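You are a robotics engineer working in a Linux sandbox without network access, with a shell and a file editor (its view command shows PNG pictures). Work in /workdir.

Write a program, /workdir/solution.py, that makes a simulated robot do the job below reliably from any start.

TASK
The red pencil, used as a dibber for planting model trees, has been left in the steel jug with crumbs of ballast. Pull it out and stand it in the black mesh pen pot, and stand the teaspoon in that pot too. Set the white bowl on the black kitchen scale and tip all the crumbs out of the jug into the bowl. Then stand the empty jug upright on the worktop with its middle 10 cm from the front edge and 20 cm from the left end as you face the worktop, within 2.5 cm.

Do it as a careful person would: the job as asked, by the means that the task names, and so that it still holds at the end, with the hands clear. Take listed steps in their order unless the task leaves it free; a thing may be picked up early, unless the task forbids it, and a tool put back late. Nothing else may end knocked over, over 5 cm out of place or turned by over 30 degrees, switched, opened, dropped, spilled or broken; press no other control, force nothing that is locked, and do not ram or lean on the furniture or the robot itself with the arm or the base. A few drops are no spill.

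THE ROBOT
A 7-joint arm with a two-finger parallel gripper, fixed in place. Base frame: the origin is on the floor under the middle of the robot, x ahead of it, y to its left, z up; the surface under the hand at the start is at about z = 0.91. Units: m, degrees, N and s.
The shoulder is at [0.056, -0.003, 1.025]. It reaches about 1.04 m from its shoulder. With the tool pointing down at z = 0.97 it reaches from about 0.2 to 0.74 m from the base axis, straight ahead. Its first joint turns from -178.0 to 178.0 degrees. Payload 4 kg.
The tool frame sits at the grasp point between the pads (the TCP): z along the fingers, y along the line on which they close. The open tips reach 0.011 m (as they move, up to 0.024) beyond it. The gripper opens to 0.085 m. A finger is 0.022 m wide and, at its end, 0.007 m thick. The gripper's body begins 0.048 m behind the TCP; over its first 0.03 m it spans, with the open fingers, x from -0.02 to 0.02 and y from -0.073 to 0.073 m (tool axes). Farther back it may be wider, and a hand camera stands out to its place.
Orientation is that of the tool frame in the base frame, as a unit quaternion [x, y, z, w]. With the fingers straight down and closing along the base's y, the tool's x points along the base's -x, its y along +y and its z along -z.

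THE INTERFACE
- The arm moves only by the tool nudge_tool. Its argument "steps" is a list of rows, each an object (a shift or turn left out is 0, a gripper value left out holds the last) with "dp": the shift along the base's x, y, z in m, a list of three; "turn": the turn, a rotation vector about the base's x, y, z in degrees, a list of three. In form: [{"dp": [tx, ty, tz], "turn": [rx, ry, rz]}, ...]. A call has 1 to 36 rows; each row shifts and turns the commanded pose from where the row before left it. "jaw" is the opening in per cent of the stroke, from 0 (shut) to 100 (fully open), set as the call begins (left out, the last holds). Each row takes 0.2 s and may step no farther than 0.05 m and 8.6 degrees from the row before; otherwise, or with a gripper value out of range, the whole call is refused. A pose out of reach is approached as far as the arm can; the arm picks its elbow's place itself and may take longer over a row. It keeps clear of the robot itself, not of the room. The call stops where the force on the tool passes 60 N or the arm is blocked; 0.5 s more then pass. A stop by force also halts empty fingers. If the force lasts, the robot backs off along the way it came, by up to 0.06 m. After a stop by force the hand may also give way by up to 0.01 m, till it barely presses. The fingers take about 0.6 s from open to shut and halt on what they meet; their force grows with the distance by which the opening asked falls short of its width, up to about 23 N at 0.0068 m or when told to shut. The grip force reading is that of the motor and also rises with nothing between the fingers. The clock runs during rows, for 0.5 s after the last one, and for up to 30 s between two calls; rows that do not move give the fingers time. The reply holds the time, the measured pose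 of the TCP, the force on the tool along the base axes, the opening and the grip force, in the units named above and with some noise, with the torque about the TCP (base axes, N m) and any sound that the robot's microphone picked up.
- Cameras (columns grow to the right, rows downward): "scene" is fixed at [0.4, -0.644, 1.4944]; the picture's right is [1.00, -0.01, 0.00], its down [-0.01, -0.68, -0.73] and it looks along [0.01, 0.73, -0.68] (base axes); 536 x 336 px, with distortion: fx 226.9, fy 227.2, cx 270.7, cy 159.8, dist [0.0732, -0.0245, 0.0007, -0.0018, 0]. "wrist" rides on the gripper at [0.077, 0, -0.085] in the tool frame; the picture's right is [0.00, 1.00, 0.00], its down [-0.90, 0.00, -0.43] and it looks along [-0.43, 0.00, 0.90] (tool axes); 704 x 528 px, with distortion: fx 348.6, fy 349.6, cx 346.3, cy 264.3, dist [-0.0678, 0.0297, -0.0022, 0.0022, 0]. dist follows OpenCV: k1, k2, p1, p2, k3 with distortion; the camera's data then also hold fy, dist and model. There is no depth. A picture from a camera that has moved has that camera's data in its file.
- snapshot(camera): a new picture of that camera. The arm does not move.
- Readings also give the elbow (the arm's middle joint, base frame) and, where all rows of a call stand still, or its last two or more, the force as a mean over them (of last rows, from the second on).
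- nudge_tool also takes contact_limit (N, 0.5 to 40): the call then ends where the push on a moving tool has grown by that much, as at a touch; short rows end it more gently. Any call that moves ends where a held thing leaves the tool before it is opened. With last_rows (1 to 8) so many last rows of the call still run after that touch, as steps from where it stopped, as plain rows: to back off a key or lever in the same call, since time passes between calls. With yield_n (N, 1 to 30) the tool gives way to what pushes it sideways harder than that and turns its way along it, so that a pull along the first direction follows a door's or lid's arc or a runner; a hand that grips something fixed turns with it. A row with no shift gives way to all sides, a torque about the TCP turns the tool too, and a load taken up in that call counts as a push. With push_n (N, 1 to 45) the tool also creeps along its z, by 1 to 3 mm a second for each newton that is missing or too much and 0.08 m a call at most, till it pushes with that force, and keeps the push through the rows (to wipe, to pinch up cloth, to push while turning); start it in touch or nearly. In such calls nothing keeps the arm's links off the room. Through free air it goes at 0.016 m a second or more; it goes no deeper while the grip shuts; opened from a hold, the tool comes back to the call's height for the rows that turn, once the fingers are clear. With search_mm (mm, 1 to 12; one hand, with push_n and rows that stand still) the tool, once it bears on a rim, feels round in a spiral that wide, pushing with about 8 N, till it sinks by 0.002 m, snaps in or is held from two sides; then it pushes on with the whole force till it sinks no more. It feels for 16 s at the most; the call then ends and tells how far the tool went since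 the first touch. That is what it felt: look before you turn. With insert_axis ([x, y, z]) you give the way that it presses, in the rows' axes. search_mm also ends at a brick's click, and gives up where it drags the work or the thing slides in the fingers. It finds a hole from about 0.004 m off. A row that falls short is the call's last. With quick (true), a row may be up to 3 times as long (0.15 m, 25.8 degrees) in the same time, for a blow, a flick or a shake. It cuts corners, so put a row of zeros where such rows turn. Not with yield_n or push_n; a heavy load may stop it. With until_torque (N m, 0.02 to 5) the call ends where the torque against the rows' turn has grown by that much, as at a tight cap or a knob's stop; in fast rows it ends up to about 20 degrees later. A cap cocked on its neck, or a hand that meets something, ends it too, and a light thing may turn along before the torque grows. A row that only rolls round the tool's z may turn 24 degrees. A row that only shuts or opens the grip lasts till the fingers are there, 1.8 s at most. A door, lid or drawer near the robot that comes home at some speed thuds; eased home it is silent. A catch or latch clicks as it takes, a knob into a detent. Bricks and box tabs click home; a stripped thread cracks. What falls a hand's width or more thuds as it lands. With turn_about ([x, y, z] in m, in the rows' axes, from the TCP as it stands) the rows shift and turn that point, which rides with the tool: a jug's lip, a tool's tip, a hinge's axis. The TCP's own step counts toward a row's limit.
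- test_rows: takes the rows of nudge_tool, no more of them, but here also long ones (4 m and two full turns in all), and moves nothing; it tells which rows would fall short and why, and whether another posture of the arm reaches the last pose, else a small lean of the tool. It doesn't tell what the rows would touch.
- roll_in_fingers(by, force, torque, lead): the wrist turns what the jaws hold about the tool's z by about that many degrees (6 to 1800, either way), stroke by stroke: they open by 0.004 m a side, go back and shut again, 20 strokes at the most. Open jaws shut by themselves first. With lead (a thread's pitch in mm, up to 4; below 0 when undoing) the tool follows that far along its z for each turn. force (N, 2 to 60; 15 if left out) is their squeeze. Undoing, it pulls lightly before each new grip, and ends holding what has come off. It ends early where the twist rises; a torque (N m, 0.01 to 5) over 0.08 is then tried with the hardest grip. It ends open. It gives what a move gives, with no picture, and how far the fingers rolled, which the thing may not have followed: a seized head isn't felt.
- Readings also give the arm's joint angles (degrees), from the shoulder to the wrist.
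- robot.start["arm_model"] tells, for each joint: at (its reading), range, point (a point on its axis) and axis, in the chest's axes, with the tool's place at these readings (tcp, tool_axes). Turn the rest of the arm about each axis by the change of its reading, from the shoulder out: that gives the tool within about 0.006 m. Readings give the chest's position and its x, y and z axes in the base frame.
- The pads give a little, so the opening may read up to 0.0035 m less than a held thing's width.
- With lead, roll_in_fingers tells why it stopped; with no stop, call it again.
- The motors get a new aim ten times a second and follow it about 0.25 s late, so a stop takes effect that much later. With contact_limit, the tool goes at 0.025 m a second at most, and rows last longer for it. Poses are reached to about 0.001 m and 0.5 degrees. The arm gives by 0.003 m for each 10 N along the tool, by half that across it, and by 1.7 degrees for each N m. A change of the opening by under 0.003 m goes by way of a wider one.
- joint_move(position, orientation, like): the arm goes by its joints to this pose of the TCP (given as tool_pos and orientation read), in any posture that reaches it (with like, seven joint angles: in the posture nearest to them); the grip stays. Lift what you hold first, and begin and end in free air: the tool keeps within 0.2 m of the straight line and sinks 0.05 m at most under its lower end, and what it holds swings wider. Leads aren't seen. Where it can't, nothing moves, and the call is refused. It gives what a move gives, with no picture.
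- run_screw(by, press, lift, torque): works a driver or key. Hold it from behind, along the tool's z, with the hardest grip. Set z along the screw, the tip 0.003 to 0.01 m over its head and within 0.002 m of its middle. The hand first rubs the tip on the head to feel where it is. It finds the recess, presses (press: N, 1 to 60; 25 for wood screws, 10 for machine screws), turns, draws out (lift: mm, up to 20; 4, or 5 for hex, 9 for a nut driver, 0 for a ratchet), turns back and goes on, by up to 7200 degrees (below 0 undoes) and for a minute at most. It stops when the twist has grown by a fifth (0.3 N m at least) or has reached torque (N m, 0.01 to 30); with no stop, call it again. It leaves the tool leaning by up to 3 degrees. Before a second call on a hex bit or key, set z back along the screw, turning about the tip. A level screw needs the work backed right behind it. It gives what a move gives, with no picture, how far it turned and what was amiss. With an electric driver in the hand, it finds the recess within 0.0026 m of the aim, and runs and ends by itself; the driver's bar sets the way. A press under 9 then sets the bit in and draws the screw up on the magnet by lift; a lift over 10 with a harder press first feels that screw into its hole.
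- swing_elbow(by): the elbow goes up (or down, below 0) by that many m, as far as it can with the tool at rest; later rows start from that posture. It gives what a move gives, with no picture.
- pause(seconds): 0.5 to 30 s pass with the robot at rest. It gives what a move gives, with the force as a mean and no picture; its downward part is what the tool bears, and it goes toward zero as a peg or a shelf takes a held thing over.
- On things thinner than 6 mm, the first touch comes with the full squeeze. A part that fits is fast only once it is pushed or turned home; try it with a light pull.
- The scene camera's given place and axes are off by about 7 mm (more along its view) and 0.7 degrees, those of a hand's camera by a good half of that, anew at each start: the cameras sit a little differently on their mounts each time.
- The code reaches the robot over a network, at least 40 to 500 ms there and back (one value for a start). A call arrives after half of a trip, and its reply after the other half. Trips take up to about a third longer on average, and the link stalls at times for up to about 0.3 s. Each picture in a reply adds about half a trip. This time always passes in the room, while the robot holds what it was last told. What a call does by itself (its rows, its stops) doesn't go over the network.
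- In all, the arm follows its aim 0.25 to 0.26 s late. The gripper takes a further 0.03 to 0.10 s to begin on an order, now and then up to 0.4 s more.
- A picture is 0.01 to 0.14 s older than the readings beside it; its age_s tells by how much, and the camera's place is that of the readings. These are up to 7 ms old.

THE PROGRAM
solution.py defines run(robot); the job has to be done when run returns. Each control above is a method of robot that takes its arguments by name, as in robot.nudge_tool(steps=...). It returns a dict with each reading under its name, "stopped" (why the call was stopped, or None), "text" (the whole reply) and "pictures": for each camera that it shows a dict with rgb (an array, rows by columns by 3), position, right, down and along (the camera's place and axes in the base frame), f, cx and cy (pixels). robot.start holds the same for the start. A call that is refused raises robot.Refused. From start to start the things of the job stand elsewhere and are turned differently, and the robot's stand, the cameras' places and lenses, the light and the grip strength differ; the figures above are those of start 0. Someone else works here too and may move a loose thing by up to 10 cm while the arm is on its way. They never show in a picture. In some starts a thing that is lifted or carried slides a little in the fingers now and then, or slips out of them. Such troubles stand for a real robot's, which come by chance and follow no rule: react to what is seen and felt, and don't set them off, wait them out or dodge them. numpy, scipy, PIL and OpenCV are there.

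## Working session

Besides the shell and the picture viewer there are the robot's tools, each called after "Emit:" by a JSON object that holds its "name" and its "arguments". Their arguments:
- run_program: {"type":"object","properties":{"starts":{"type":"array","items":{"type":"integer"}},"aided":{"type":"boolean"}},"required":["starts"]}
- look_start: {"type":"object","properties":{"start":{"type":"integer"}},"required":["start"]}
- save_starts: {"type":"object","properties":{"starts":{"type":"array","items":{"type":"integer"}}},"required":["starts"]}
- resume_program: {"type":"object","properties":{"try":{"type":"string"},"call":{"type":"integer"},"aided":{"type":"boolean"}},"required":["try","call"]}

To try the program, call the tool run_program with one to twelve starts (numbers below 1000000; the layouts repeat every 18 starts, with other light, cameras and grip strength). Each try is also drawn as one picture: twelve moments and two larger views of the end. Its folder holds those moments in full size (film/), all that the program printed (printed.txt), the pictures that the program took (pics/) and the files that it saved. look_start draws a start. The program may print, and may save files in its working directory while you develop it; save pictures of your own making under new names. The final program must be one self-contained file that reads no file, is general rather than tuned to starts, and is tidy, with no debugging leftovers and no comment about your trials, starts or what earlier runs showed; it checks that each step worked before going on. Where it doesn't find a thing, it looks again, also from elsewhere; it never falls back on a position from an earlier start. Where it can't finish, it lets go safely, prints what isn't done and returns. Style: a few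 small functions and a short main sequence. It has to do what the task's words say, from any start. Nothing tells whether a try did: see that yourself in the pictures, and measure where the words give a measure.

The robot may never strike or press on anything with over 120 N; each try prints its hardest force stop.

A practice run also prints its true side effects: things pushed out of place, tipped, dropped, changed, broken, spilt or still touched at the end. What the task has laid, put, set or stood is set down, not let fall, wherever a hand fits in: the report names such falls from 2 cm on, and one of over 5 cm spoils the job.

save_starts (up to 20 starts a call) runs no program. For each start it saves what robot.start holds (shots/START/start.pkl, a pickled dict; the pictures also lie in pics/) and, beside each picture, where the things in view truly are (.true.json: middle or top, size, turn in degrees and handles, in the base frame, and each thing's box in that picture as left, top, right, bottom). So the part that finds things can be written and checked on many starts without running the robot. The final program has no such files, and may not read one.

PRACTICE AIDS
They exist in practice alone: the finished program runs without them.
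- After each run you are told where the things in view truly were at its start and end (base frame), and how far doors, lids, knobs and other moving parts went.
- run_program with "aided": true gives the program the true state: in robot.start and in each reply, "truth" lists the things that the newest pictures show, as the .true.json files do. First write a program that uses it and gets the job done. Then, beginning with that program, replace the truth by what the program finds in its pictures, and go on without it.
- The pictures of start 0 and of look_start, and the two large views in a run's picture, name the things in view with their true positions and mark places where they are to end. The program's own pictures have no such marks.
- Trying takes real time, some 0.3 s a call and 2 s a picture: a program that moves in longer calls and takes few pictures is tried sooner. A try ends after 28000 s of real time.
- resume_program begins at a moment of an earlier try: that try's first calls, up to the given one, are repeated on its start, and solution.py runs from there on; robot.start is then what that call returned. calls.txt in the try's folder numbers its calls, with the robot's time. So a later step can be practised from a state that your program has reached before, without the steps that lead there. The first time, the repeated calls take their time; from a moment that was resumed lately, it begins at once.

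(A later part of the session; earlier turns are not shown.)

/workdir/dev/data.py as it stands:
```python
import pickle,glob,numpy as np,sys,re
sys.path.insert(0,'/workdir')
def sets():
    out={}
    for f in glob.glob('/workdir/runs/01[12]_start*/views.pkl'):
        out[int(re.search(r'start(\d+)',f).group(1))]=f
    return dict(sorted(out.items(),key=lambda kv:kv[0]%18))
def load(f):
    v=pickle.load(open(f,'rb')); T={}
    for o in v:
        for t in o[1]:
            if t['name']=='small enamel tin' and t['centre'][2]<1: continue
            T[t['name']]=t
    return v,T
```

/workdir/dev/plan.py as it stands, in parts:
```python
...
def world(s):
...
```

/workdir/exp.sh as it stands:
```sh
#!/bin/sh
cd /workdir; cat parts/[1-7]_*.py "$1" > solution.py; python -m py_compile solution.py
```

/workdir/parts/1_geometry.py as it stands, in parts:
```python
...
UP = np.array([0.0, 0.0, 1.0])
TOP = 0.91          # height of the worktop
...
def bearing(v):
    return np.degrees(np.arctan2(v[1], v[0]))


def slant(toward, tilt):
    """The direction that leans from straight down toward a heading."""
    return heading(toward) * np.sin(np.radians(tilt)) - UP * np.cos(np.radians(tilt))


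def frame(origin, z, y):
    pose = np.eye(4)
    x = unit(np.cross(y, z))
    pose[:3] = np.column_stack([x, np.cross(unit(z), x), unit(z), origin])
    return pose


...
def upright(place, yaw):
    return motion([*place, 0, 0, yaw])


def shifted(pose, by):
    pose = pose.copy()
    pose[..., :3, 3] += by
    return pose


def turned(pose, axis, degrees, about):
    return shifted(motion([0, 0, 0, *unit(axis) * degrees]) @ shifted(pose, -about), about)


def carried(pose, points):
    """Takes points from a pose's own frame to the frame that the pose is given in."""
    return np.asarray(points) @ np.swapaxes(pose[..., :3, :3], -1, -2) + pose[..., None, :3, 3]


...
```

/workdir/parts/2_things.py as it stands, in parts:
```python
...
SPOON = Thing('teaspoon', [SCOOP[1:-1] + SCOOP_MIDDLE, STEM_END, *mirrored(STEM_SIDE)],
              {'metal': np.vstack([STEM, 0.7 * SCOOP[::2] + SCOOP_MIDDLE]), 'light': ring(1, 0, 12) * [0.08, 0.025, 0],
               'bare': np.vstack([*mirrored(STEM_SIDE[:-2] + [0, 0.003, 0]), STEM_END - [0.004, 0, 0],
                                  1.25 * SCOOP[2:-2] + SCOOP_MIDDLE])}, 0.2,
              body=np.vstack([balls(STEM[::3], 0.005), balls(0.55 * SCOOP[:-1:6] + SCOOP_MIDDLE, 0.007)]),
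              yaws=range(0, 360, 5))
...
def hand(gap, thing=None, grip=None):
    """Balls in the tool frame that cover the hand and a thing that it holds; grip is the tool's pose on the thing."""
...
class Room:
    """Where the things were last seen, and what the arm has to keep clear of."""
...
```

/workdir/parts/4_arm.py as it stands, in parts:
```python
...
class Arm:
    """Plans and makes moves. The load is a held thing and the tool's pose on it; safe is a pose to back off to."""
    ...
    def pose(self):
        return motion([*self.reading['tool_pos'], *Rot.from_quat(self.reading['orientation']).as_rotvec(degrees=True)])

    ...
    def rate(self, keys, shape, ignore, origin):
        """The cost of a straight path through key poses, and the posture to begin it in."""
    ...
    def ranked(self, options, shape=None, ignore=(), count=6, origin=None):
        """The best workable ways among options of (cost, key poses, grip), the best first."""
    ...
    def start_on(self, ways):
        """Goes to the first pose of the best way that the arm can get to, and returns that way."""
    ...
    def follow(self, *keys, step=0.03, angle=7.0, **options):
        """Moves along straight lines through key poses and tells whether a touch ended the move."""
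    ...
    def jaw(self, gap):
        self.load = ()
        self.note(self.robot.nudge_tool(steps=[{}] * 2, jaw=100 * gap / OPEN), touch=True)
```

```bash
cd /workdir; sed -n '17,200p' runs/026_start12/log.txt | grep -v "go #" | cut -c1-170
```

```text
 search pencil n6 0.55 [564 336 1064] err[-8.1 -3.9 13] yaw -85/-91 slope 32 tilt 32/20 z[1.023, 1.079]
 search pen pot n1 0.34 [371 28 910] err[1.0 0.5 0.0] yaw 0/-106 slope 0 tilt 0/0 z[0.91, 1.008]
 search pencil n2 0.77 [571 334 1049] err[-1.0 -5.9 -1.8] yaw -91/-91 slope 15 tilt 15/20 z[1.023, 1.079]
 jaw #35 0.022 -> 22.1
 track #41 pencil 0.17 vis 0.46 err[-1.1 -5.7 -0.7] yaw -91/-91 slope 16 tilt 16/20 z[1.023, 1.079]
 track #44 pencil 0.42 vis 0.82 err[-1.0 -6.0 -0.5] yaw -91/-91 slope 16 tilt 16/20 z[1.023, 1.079]
 jaw #46 0 -> 7.2
 load #49 pencil 0.27 gap 7.2 grip [41 -0.0 16] 180/35 err[-0.8 -5.2 0.0] yaw -91/-91 slope 15 tilt 21/18 z[1.089, 1.142]
 load #53 pencil 0.24 gap 7.2 grip [41 -0.0 16] 180/35 err[0.3 0.1 5.0] yaw -59/-61 slope 76 tilt 76/77 z[1.033, 1.202]
  held #55 pencil gap 7.2 err[0.3 0.1 5.0] yaw -59/-61 slope 76 tilt 76/77 z[1.033, 1.202]
 track #55 pen pot 0.20 vis 0.67 err[-1.4 -0.4 0.0] yaw 0/-106 slope 0 tilt 0/0 z[0.91, 1.008]
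   stop 58 nudge_tool stopped in row 4: touch F [1.0 0.1 0.5]
 touch #58 5.5 [1.0 0.1 0.5] [39 2.8 -2.0 119 42 73 60]
  held #60 pencil gap 7.2 err[0.2 -0.8 5.5] yaw -61/-62 slope 76 tilt 76/78 z[0.914, 1.083]
 track #60 pen pot 0.19 vis 0.75 err[1.2 -1.6 0.0] yaw 0/-106 slope 0 tilt 0/0 z[0.91, 1.008]
 jaw #61 0.0232 -> 22.8
 search pen pot n2 0.32 [369 29 910] err[-1.0 1.0 0.0] yaw 0/-106 slope 0 tilt 0/0 z[0.91, 1.008]
 inpot 0.64 err[2.7 -6.2 7.1] yaw -68/-67 slope 63 tilt 63/55 z[0.913, 1.059]
 search pen pot n1 0.28 [370 28 910] err[0.3 -0.3 0.0] yaw 0/-106 slope 0 tilt 0/0 z[0.91, 1.008]
 search teaspoon n1 0.39 [477 -591 910] err[0.1 -0.1 0.0] yaw 104/103 slope 0 tilt 0/0 z[0.91, 0.924]
 jaw #81 0.022 -> 22.8
 track #85 teaspoon 0.09 vis 0.52 err[-0.1 -0.4 0.0] yaw 104/103 slope 0 tilt 0/0 z[0.91, 0.924]
 track #88 teaspoon 0.13 vis 0.67 err[0.6 -0.6 0.0] yaw 103/103 slope 0 tilt 0/0 z[0.91, 0.924]
   stop 90 nudge_tool stopped in row 10: touch F [0.7 -0.7 0.3]
 touch #90 -0.3 [0.7 -0.7 0.3] [-52 37 2.7 87 1.2 19 -29]
 jaw #92 0 -> 5.7
 load #95 teaspoon 0.07 gap 5.7 grip [19 -0.0 30] 180/35 err[0.7 1.0 -0.6] yaw 103/104 slope 0 tilt 15/1 z[0.948, 0.964]
 load #101 teaspoon 0.06 gap 5.7 grip [19 -0.0 30] 180/35 err[0.3 -0.7 -0.2] yaw -59/-42 slope 85 tilt 85/85 z[1.038, 1.179]
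  held #103 teaspoon gap 5.7 err[0.3 -0.7 -0.2] yaw -59/-42 slope 85 tilt 85/85 z[1.038, 1.179]
 track #103 pen pot 0.22 vis 0.80 err[0.7 -1.1 0.0] yaw 0/-106 slope 0 tilt 0/0 z[0.91, 1.008]
 touch #106 -0.6 [-1.2 -0.1 -0.6] [52 13 1.1 121 48 75 44]
  held #108 teaspoon gap 5.3 err[-0.7 1.7 0.8] yaw -61/-44 slope 85 tilt 85/83 z[0.925, 1.065]
 track #108 pen pot 0.10 vis 0.76 err[0.5 -2.9 0.0] yaw 0/-106 slope 0 tilt 0/0 z[0.91, 1.008]
 jaw #109 0.0213 -> 20.9
 search pen pot n2 0.26 [375 31 910] err[0.7 1.7 0.0] yaw 0/-107 slope 0 tilt 0/0 z[0.91, 1.008]
 inpot 0.44 err[0.2 0.7 0.0] yaw -102/-103 slope 56 tilt 56/55 z[0.913, 1.035]
 search scale n1 0.33 [549 -0.5 910] err[1.0 -0.5 0.0] yaw -0/-90 slope 0 tilt 0/0 z[0.91, 0.928]
 search bowl n1 0.44 [493 -427 910] err[0.3 0.2 0.0] yaw 0/-89 slope 0 tilt 0/0 z[0.91, 0.978]
 jaw #126 0.035 -> 34.7
 track #130 bowl 0.33 vis 0.92 err[0.3 0.1 0.0] yaw 0/-89 slope 0 tilt 0/0 z[0.91, 0.978]
 track #133 bowl 0.28 vis 0.77 err[-1.1 -3.4 0.0] yaw 0/-89 slope 0 tilt 0/0 z[0.91, 0.978]
 jaw #135 0 -> 10.9
 load #138 bowl 0.02 gap 10.9 grip [-12 69 54] -80/22 err[-0.2 2.0 -1.5] yaw -0/-90 slope 0 tilt 0/2 z[0.95, 1.025]
 load #142 bowl 0.04 gap 10.4 grip [-12 69 54] -80/22 err[-3.5 0.9 -1.0] yaw 60/-30 slope 0 tilt 0/3 z[0.967, 1.045]
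  held #144 bowl gap 10.4 err[-3.5 0.9 -1.0] yaw 60/-30 slope 0 tilt 0/3 z[0.967, 1.045]
 track #144 scale 0.15 vis 0.49 err[-0.7 -0.9 0.0] yaw -0/-90 slope 0 tilt 0/0 z[0.91, 0.928]
   stop 147 nudge_tool stopped in row 11: touch F [-0.6 0.6 -2.4]
 touch #147 -2.3 [-0.6 0.6 -2.4] [10 9.8 -0.4 113 17 39 48]
 jaw #148 0.0264 -> 26.2
 search bowl n1 0.46 [571 -0.5 928] err[-1.4 -0.5 0.0] yaw 0/-29 slope 0 tilt 0/0 z[0.928, 0.996]
 search jug n1 0.40 [608 271 910] err[0.3 -0.5 0.0] yaw -41/-40 slope 0 tilt 0/0 z[0.91, 1.026]
 jaw #158 0.085 -> 85.1
 track #163 jug 0.43 vis 0.98 err[0.0 0.4 0.0] yaw -40/-40 slope 0 tilt 0/0 z[0.91, 1.026]
 track #166 jug 0.32 vis 0.95 err[0.1 0.0 0.0] yaw -41/-40 slope 0 tilt 0/0 z[0.91, 1.026]
 jaw #168 0 -> 77.3
 load #171 jug 0.06 gap 77.3 grip [0.0 0.0 102] 145/66 err[0.4 1.3 1.1] yaw -41/-41 slope 0 tilt 0/1 z[0.947, 1.064]
 load #175 jug 0.05 gap 77.3 grip [0.0 0.0 102] 145/66 err[0.5 0.2 0.9] yaw -100/-100 slope 2 tilt 5/5 z[1.039, 1.166]
  held #177 jug gap 77.3 err[0.5 0.2 0.9] yaw -100/-100 slope 2 tilt 5/5 z[1.039, 1.166]
 track #177 bowl 0.20 vis 0.45 err[0.6 1.0 0.0] yaw 0/-29 slope 0 tilt 0/0 z[0.928, 0.996]
 load #184 jug 0.09 gap 77.3 grip [0.0 0.0 102] 145/66 err[0.5 0.4 1.3] yaw -100/-101 slope 2 tilt 5/5 z[1.039, 1.168]
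 crumbs False
 load #188 jug 0.06 gap 77.3 grip [0.0 0.0 102] 145/66 err[0.2 -0.2 2.2] yaw -40/-40 slope 0 tilt 0/1 z[0.948, 1.069]
   stop 191 nudge_tool stopped in row 9: touch F [0.6 -0.6 -2.5]
 touch #191 -0.5 [0.6 -0.6 -2.5] [8.9 34 -2.7 105 -70 73 136]
 jaw #192 0.085 -> 84.9
 search jug n1 0.39 [420 354 910] err[-0.4 -0.5 0.0] yaw -41/-40 slope 0 tilt 0/0 z[0.91, 1.026]
```

```bash
cd /workdir; cat > dev/e7.py <<'E'


def run(robot):
    arm=Arm(robot,Room(robot.start['pictures']['scene']['position']))
    def truth():
        r=robot.snapshot(camera='scene'); t=[a for a in r['truth'] if a['name']=='teaspoon']
        if not t: r=robot.snapshot(camera='wrist'); t=[a for a in r['truth'] if a['name']=='teaspoon']
        return t[0]
    def raw(**k): arm.reading=robot.nudge_tool(**k); return arm.reading
    def state(grip):
        t=truth(); p=arm.pose@inv(grip); e=(carried(p,[[0,0,0.007]])[0]-t['centre'])@p[:3,:3]*1e3
        return f" | {arm.gap*1e3:.1f} e{e.round().astype(int).tolist()} tilt {np.degrees(np.arccos(p[2,2])):.0f}/{t['tilt']}"
    arm.jaw(0.04); first=True
    for tilt,x,dz in [*product((35,),(0.047,0.040,0.054),(0.0005,0.003)),*product((15,45),(0.047,),(0.0005,0.003))]:
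        t=truth(); pose=upright([*t['centre'][:2],TOP],t['yaw']); grip=frame([x,0,0],slant(180,tilt),[0,1,0]); grip=shifted(grip,(0.011*abs(grip[2,0])+dz)*UP-0.023*grip[:3,2]); down=pose@grip
        if first: arm.start_on(arm.ranked([(0,[shifted(down,0.2*UP),shifted(down,0.03*UP)],None)],hand(0.04))); first=False
        arm.follow(shifted(down,0.03*UP)); arm.follow(down,step=0.005)
        raw(steps=[{}]*3,jaw=0); o=f"tilt {tilt} x {x*1e3:.0f} dz {dz*1e3}: {arm.gap*1e3:.1f} Fz {arm.reading['ft_force'][2]:.0f}"
        up=shifted(down,0.04*UP); arm.follow(up,step=0.01); o+=state(grip)
        hi=shifted(down,0.14*UP); arm.follow(hi,turned(hi,hi[:3,1],-45,hi[:3,3])); arm.reading=robot.pause(seconds=10); o+=state(grip)
        arm.follow(hi,up); o+=state(grip); print(o)
        arm.follow(shifted(down,0.002*UP),step=0.005,contact_limit=4); arm.jaw(0.04); arm.follow(shifted(arm.pose,0.03*UP))
E
./exp.sh dev/e7.py
```

```text
(no output)
```

Emit:
{"name": "run_program", "arguments": {"starts": [4], "aided": true}}

```text
start 4: the program crashed; ended at 34 s after 15 calls; force stops 0; side effects: spoon on the floor; picture: runs/029_start4/film.png
truly, at the start (base frame, m): pencil middle [0.667, 0.348, 0.914], turned -131.0 degrees; pen pot middle [0.45, 0.168, 0.959], turned 174.0 degrees; teaspoon middle [0.437, -0.441, 0.917], turned 137.0 degrees; mixing bowl middle [0.681, -0.213, 0.944], turned 63.0 degrees; kitchen scale pan top [0.616, 0.0, 0.928], turned -90.0 degrees; ballast jug middle [0.732, 0.19, 0.968], turned -40.0 degrees; hobby cupboard worktop top [0.688, -0.55, 0.91], turned -90.0 degrees; small enamel tin middle [0.62, 0.398, 1.018], turned 180.0 degrees; small enamel tin middle [0.62, 0.398, 0.946], turned 180.0 degrees; kitchen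 scale tare button middle [0.512, -0.055, 0.929], slid to -0.0 (shut 0.0, open 0.002); kitchen scale middle [0.598, 0.0, 0.919], turned -90.0 degrees
truly, at the end (base frame, m): pencil middle [0.667, 0.348, 0.914], turned -131.0 degrees; pen pot middle [0.45, 0.168, 0.959], turned 174.0 degrees; teaspoon middle [0.296, -0.69, 0.095], turned -117.0 degrees; mixing bowl middle [0.681, -0.213, 0.944], turned 63.0 degrees; kitchen scale pan top [0.616, 0.0, 0.928], turned -90.0 degrees; ballast jug middle [0.732, 0.19, 0.968], turned -40.0 degrees; hobby cupboard worktop top [0.688, -0.55, 0.91], turned -90.0 degrees; tumbler middle [0.698, -0.5, 0.956], turned 180.0 degrees
truly, parts that move: kitchen scale tare button slides from 0 (shut) to 2 (open) mm: -0 at the start, -0 to -0 on the way, -0 at the end; top left hobby cupboard drawer slides from 0 (shut) to 475 (open) mm: 0 at the start, 0 to 0 on the way, 0 at the end; left hobby cupboard cupboard door turns from 0 (shut) to 94 (open) degrees: 0 at the start, 0 to 0 on the way, 0 at the end
Traceback (most recent call last):
  File "solution.py", line 1048, in run
    arm.follow(hi,up); o+=state(grip); print(o)
    ~~~~~~~~~~^^^^^^^
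  File "solution.py", line 585, in follow
    if self.note(self.robot.nudge_tool(steps=rows[first:first + 36], **options), 'contact_limit' in options):
       ~~~~~~~~~^^^^^^^^^^^^^^^^^^^^^^^^^^^^^^^^^^^^^^^^^^^^^^^^^^^^^^^^^^^^^^^^^^^^^^^^^^^^^^^^^^^^^^^^^^^^
  File "solution.py", line 576, in note
    raise Setback(stop)
<run_path>.Setback: stopped in row 11: the held thing left the tool; the commanded pose is now the measured one
```

```bash
cd /workdir; ls runs/029_start4/film runs/029_start4/pics; cat runs/029_start4/calls.txt | tr '\n' ';'; python - <<'E'
import cv2,numpy as np,glob
fs=sorted(glob.glob('/workdir/runs/029_start4/pics/*scene.png'))
ims=[cv2.resize(cv2.imread(f)[90:290,200:420],None,fx=2.2,fy=2.2,interpolation=cv2.INTER_CUBIC) for f in fs[-3:]]
cv2.imwrite('/tmp/a.png',np.hstack(ims))
E
```

```text
runs/029_start4/film:
00_0s.png
01_1s.png
02_1s.png
03_7s.png
04_12s.png
05_12s.png
06_17s.png
07_17s.png
08_31s.png
09_31s.png
10_31s.png
11_34s.png

runs/029_start4/pics:
000_scene.json
000_scene.png
000_wrist.json
000_wrist.png
002_scene.json
002_scene.png
012_scene.json
012_scene.png
016_scene.json
016_scene.png
017_wrist.json
017_wrist.png
1 1.2 s nudge_tool;2 1.3 s snapshot;3 4.1 s joint_move;4 6.7 s joint_move;5 10.3 s joint_move;6 12.2 s nudge_tool;7 14.0 s nudge_tool;8 15.6 s nudge_tool;9 17.1 s nudge_tool;10 17.2 s snapshot;11 20.2 s nudge_tool;12 30.8 s pause;13 31.0 s snapshot;14 31.1 s snapshot;15 34.3 s nudge_tool;
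```

View /tmp/a.png

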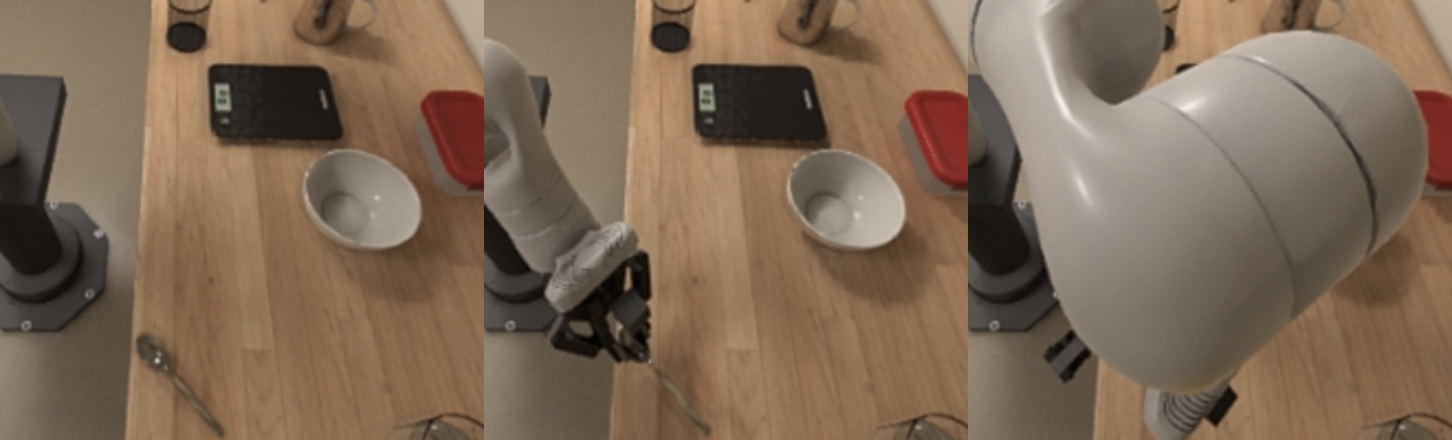

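```bash
cd /workdir; python - <<'E'
import cv2,numpy as np,glob
fs=sorted(glob.glob('/workdir/runs/029_start4/film/*'))
ims=[cv2.imread('/workdir/runs/029_start4/pics/017_wrist.png')[:400,32:672]]+[cv2.imread(fs[i]) for i in (6,8,11)]
cv2.imwrite('/tmp/a.png',np.vstack([np.hstack(ims[:2]),np.hstack(ims[2:])]))
E
```

```text
(no output)
```

View /tmp/a.png

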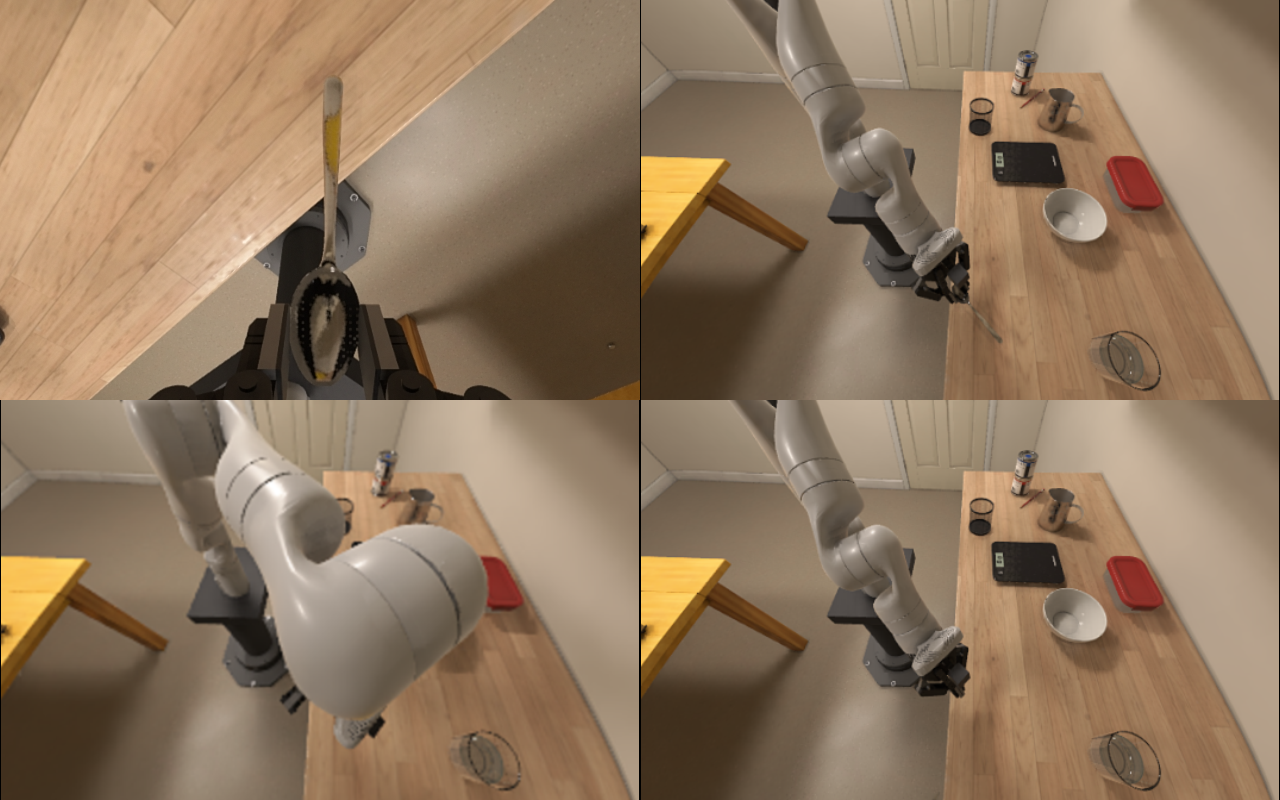

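```bash
cd /workdir; python - <<'E'
s=open('dev/e7.py').read()
i=s.index("        up=shifted(down,0.04*UP)")
s=s[:i]+'''        try:
            up=shifted(down,0.04*UP); arm.follow(up,step=0.01); o+=state(grip)
            hi=shifted(down,0.08*UP); arm.follow(hi,turned(hi,hi[:3,1],-25,hi[:3,3])); arm.reading=robot.pause(seconds=10); o+=state(grip)
            arm.reading=robot.pause(seconds=20); arm.follow(hi,up); o+=state(grip)
            arm.follow(shifted(down,0.002*UP),step=0.005,contact_limit=4)
        except Setback as e: o+=' '+str(e)[:45]
        print(o); arm.jaw(0.04); arm.follow(shifted(arm.pose,0.03*UP))
        t=truth()
        if t['centre'][2]<TOP or abs((t['yaw']-bearing(pose[:3,0])+180)%360-180)>50 or t['tilt']>30: print(t); return
'''
s=s.replace("[*product((35,),(0.047,0.040,0.054),(0.0005,0.003)),*product((15,45),(0.047,),(0.0005,0.003))]","[(35,0.047,0.0005),(35,0.040,0.0005),(35,0.040,0),(45,0.040,0),(15,0.045,0),(35,0.035,0),(35,0.047,0.0005)]")
open('dev/e7.py','w').write(s)
E
./exp.sh dev/e7.py
```

```text
(no output)
```

Emit:
{"name": "run_program", "arguments": {"starts": [11,6], "aided": true}}

```text
start 11: the program crashed; ended at 2 s after 2 calls; force stops 0; side effects: none; picture: runs/030_start11/film.png
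truly, at the start (base frame, m): pencil middle [0.667, 0.298, 0.914], turned -131.0 degrees; pen pot middle [0.491, 0.115, 0.959], turned -89.0 degrees; teaspoon middle [0.747, -0.372, 0.917], turned 110.0 degrees; mixing bowl middle [0.549, -0.315, 0.944], turned 159.0 degrees; kitchen scale pan top [0.616, -0.05, 0.928], turned -90.0 degrees; ballast jug middle [0.725, 0.174, 0.968], turned -40.0 degrees; small enamel tin middle [0.62, 0.348, 1.018], turned 180.0 degrees; kitchen scale tare button middle [0.512, -0.105, 0.929], slid to -0.0 (shut 0.0, open 0.002)
truly, at the end (base frame, m): pencil middle [0.667, 0.298, 0.914], turned -131.0 degrees; pen pot middle [0.491, 0.115, 0.959], turned -89.0 degrees; teaspoon middle [0.747, -0.372, 0.917], turned 110.0 degrees; mixing bowl middle [0.549, -0.315, 0.944], turned 159.0 degrees; kitchen scale pan top [0.616, -0.05, 0.928], turned -90.0 degrees; ballast jug middle [0.725, 0.174, 0.968], turned -40.0 degrees; small enamel tin middle [0.62, 0.348, 1.018], turned 180.0 degrees; kitchen scale tare button middle [0.512, -0.105, 0.929], slid to -0.0 (shut 0.0, open 0.002)
truly, parts that move: kitchen scale tare button slides from 0 (shut) to 2 (open) mm: -0 at the start, -0 to -0 on the way, -0 at the end
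Traceback (most recent call last):
  File "solution.py", line 1043, in run
    if first: arm.start_on(arm.ranked([(0,[shifted(down,0.2*UP),shifted(down,0.03*UP)],None)],hand(0.04))); first=False
              ~~~~~~~~~~~~^^^^^^^^^^^^^^^^^^^^^^^^^^^^^^^^^^^^^^^^^^^^^^^^^^^^^^^^^^^^^^^^^^^^^^^^^^^^^^^^
  File "solution.py", line 566, in start_on
    raise Setback('the arm finds no way there')
<run_path>.Setback: the arm finds no way there

start 6: the program crashed; ended at 1 s after 2 calls; force stops 0; side effects: none; picture: runs/030_start6/film.png
truly, at the start (base frame, m): pencil middle [0.575, 0.29, 1.033], turned -95.0 degrees; pen pot middle [0.401, 0.174, 0.959], turned 57.0 degrees; teaspoon middle [0.389, -0.523, 0.917], turned -154.0 degrees; mixing bowl middle [0.665, -0.227, 0.944], turned 90.0 degrees; kitchen scale pan top [0.566, 0.0, 0.928], turned -90.0 degrees; ballast jug middle [0.594, 0.23, 0.968], turned -40.0 degrees; kitchen scale tare button middle [0.462, -0.055, 0.929], slid to -0.0 (shut 0.0, open 0.002); kitchen scale middle [0.548, 0.0, 0.919], turned -90.0 degrees; small enamel tin middle [0.57, 0.398, 1.018], turned 180.0 degrees
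truly, at the end (base frame, m): pencil middle [0.575, 0.29, 1.033], turned -95.0 degrees; pen pot middle [0.401, 0.174, 0.959], turned 57.0 degrees; teaspoon middle [0.389, -0.523, 0.917], turned -154.0 degrees; mixing bowl middle [0.665, -0.227, 0.944], turned 90.0 degrees; kitchen scale pan top [0.566, 0.0, 0.928], turned -90.0 degrees; ballast jug middle [0.594, 0.23, 0.968], turned -40.0 degrees; kitchen scale tare button middle [0.462, -0.055, 0.929], slid to -0.0 (shut 0.0, open 0.002); kitchen scale middle [0.548, 0.0, 0.919], turned -90.0 degrees; small enamel tin middle [0.57, 0.398, 1.018], turned 180.0 degrees
truly, parts that move: kitchen scale tare button slides from 0 (shut) to 2 (open) mm: -0 at the start, -0 to -0 on the way, -0 at the end
Traceback (most recent call last):
  File "solution.py", line 1043, in run
    if first: arm.start_on(arm.ranked([(0,[shifted(down,0.2*UP),shifted(down,0.03*UP)],None)],hand(0.04))); first=False
              ~~~~~~~~~~~~^^^^^^^^^^^^^^^^^^^^^^^^^^^^^^^^^^^^^^^^^^^^^^^^^^^^^^^^^^^^^^^^^^^^^^^^^^^^^^^^
  File "solution.py", line 566, in start_on
    raise Setback('the arm finds no way there')
<run_path>.Setback: the arm finds no way there
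```

```bash
cd /workdir/dev; cat > t_e7.py <<'E'
from plan import *
for s in range(18):
    arm,room=world(s); pose=room.poses.pop(SPOON); o=[]
    for tilt in (15,35,45):
        grip=frame([0.045,0,0],slant(180,tilt),[0,1,0]); grip=shifted(grip,(0.011*abs(grip[2,0]))*UP-0.023*grip[:3,2]); down=pose@grip; hi=shifted(down,0.08*UP)
        o.append(round(arm.rate([shifted(down,0.12*UP),shifted(down,0.001*UP),hi,turned(hi,hi[:3,1],-25,hi[:3,3])],hand(0.04),(),arm.joints)[0],1))
    print(s,pose[:2,3]*1e3,round(room.front,2),round(bearing(pose[:3,0])),*o)
E
OMP_NUM_THREADS=1 python t_e7.py
```

```text
0 [ 453. -458.] 0.38 -18 inf inf inf
1 [ 439. -277.] 0.38 -85 1.1 inf inf
2 [ 354. -473.] 0.33 -103 inf inf inf
3 [ 519. -482.] 0.33 -156 1.5 0.9 0.9
4 [ 437. -441.] 0.38 137 1.0 1.3 1.6
5 [ 510. -638.] 0.38 60 inf inf inf
6 [ 389. -523.] 0.33 -154 1.0 1.0 1.0
7 [ 475. -413.] 0.38 -32 inf inf inf
8 [ 538. -391.] 0.43 -22 inf inf inf
9 [ 479. -604.] 0.33 24 inf inf inf
10 [ 409. -248.] 0.38 -100 1.0 1.2 1.7
11 [ 747. -372.] 0.38 110 inf inf 1.2
12 [ 477. -591.] 0.33 103 inf inf inf
13 [ 433. -513.] 0.38 -120 inf inf inf
14 [ 439. -527.] 0.38 63 1.1 0.9 1.0
15 [ 360. -262.] 0.33 86 inf inf inf
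16 [ 438. -440.] 0.33 -113 inf inf inf
17 [ 462. -498.] 0.33 55 1.2 1.0 1.1
```

```bash
cd /workdir; sed -i 's/shifted(down,0.2\*UP)/shifted(down,0.1*UP)/' dev/e7.py; ./exp.sh dev/e7.py
```

```text
(no output)
```

Emit:
{"name": "run_program", "arguments": {"starts": [3,17], "aided": true}}

```text
start 3: the program ran to its end; ended at 341 s after 116 calls; force stops 0; side effects: none; picture: runs/031_start3/film.png
truly, at the start (base frame, m): pencil middle [0.617, 0.349, 0.914], turned -131.0 degrees; pen pot middle [0.383, 0.2, 0.959], turned -93.0 degrees; teaspoon middle [0.519, -0.482, 0.917], turned -156.0 degrees; mixing bowl middle [0.63, -0.258, 0.944], turned 108.0 degrees; kitchen scale pan top [0.566, 0.0, 0.928], turned -90.0 degrees; ballast jug middle [0.61, 0.18, 0.968], turned -40.0 degrees; hobby cupboard worktop top [0.638, -0.55, 0.91], turned -90.0 degrees; kitchen scale tare button middle [0.462, -0.055, 0.929], slid to -0.0 (shut 0.0, open 0.002); kitchen scale middle [0.548, 0.0, 0.919], turned -90.0 degrees
truly, at the end (base frame, m): pencil middle [0.617, 0.349, 0.914], turned -131.0 degrees; pen pot middle [0.383, 0.2, 0.959], turned -93.0 degrees; teaspoon middle [0.519, -0.48, 0.917], turned -155.0 degrees; mixing bowl middle [0.63, -0.258, 0.944], turned 108.0 degrees; kitchen scale pan top [0.566, 0.0, 0.928], turned -90.0 degrees; ballast jug middle [0.61, 0.18, 0.968], turned -40.0 degrees; hobby cupboard worktop top [0.638, -0.55, 0.91], turned -90.0 degrees; tumbler middle [0.648, -0.5, 0.956], turned 180.0 degrees; duster middle [0.589, -0.871, 0.913], its own corners [[0.418, -0.707, 0.913], [0.427, -1.031, 0.914], [0.75, -1.028, 0.913], [0.741, -0.705, 0.915]], 100% lying open
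truly, parts that move: kitchen scale tare button slides from 0 (shut) to 2 (open) mm: -0 at the start, -0 to -0 on the way, -0 at the end
tilt 35 x 47 dz 0.5: 28.6 Fz 1 | 28.6 e[2, 1, 0] tilt 0/0 | 28.6 e[1, 0, 0] tilt 25/25 | 28.6 e[1, 1, 0] tilt 0/0
tilt 35 x 40 dz 0.5: 28.5 Fz 3 | 28.5 e[1, 0, 0] tilt 0/0 | 28.5 e[0, 0, 0] tilt 25/25 | 28.5 e[1, 0, 1] tilt 0/0
tilt 35 x 40 dz 0.0: 28.8 Fz 1 | 28.8 e[0, 0, 0] tilt 0/1 | 28.8 e[0, 0, 0] tilt 25/25 | 28.8 e[0, 0, 0] tilt 0/1
tilt 45 x 40 dz 0.0: 28.4 Fz 4 | 28.4 e[0, 0, 1] tilt 0/1 | 28.4 e[-1, 0, 1] tilt 25/25 | 28.4 e[0, 0, 1] tilt 0/0
tilt 15 x 45 dz 0.0: 28.3 Fz 3 | 28.3 e[0, 0, 1] tilt 0/1 | 28.3 e[0, 0, 1] tilt 25/25 | 28.3 e[0, 0, 1] tilt 0/0
tilt 35 x 35 dz 0.0: 28.5 Fz 2 | 28.5 e[1, -1, 0] tilt 0/0 | 28.5 e[1, 0, 0] tilt 25/25 | 28.5 e[1, 0, 1] tilt 0/1
tilt 35 x 47 dz 0.5: 28.4 Fz 3 | 28.4 e[1, 0, 0] tilt 0/1 | 28.4 e[1, 0, 1] tilt 25/25 | 28.4 e[1, 0, 0] tilt 0/0

start 17: the program ran to its end; ended at 335 s after 116 calls; force stops 0; side effects: none; picture: runs/031_start17/film.png
truly, at the start (base frame, m): pencil middle [0.571, 0.243, 1.032], turned -109.0 degrees; pen pot middle [0.391, 0.104, 0.959], turned -126.0 degrees; teaspoon middle [0.462, -0.498, 0.917], turned 55.0 degrees; mixing bowl middle [0.501, -0.256, 0.944], turned 74.0 degrees; kitchen scale pan top [0.566, -0.05, 0.928], turned -90.0 degrees; ballast jug middle [0.574, 0.191, 0.968], turned -40.0 degrees; hobby cupboard worktop top [0.638, -0.6, 0.91], turned -90.0 degrees; kitchen scale tare button middle [0.462, -0.105, 0.929], slid to -0.0 (shut 0.0, open 0.002); kitchen scale middle [0.548, -0.05, 0.919], turned -90.0 degrees
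truly, at the end (base frame, m): pen pot middle [0.391, 0.104, 0.959], turned -126.0 degrees; teaspoon middle [0.447, -0.498, 0.917], turned 43.0 degrees; mixing bowl middle [0.501, -0.256, 0.944], turned 74.0 degrees; kitchen scale pan top [0.566, -0.05, 0.928], turned -90.0 degrees; ballast jug middle [0.574, 0.191, 0.968], turned -40.0 degrees; hobby cupboard worktop top [0.638, -0.6, 0.91], turned -90.0 degrees; tumbler middle [0.648, -0.55, 0.956], turned 180.0 degrees; kitchen scale middle [0.548, -0.05, 0.919], turned -90.0 degrees; lid middle [0.818, -0.15, 0.969], turned -90.0 degrees; spares box middle [0.818, -0.15, 0.94], turned -90.0 degrees
truly, parts that move: kitchen scale tare button slides from 0 (shut) to 2 (open) mm: -0 at the start, -0 to -0 on the way, -0 at the end; left hobby cupboard cupboard door turns from 0 (shut) to 94 (open) degrees: 0 at the start, 0 to 0 on the way, 0 at the end
tilt 35 x 47 dz 0.5: 28.2 Fz 3 | 28.2 e[1, 0, 0] tilt 0/0 | 28.2 e[0, 1, 0] tilt 25/25 | 28.2 e[0, 1, 1] tilt 0/0
tilt 35 x 40 dz 0.5: 28.5 Fz 2 | 28.5 e[0, 0, 0] tilt 0/1 | 28.5 e[0, 0, 0] tilt 25/25 | 28.5 e[0, 0, 0] tilt 0/0
tilt 35 x 40 dz 0.0: 28.7 Fz 2 | 28.7 e[0, 0, 0] tilt 0/8 | 28.7 e[0, 0, 0] tilt 25/26 | 28.7 e[0, 0, 1] tilt 0/8
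tilt 45 x 40 dz 0.0: 28.6 Fz 2 | 28.6 e[0, -1, 0] tilt 0/5 | 28.6 e[-1, -2, 0] tilt 25/27 | 28.6 e[-2, -2, 0] tilt 0/8
tilt 15 x 45 dz 0.0: 27.7 Fz 4 | 27.7 e[0, 0, 1] tilt 0/17 | 27.7 e[0, -1, 1] tilt 25/29 | 27.7 e[0, 0, 2] tilt 0/17
tilt 35 x 35 dz 0.0: 28.0 Fz 4 | 28.0 e[0, 0, 1] tilt 0/13 | 28.0 e[1, 1, 0] tilt 25/28 | 28.0 e[0, 1, 1] tilt 0/13
tilt 35 x 47 dz 0.5: 9.7 Fz 1 | 9.7 e[2, -14, -3] tilt 0/85 | 9.7 e[3, -14, -4] tilt 25/80 | 9.2 e[3, -12, -4] tilt 0/85
```

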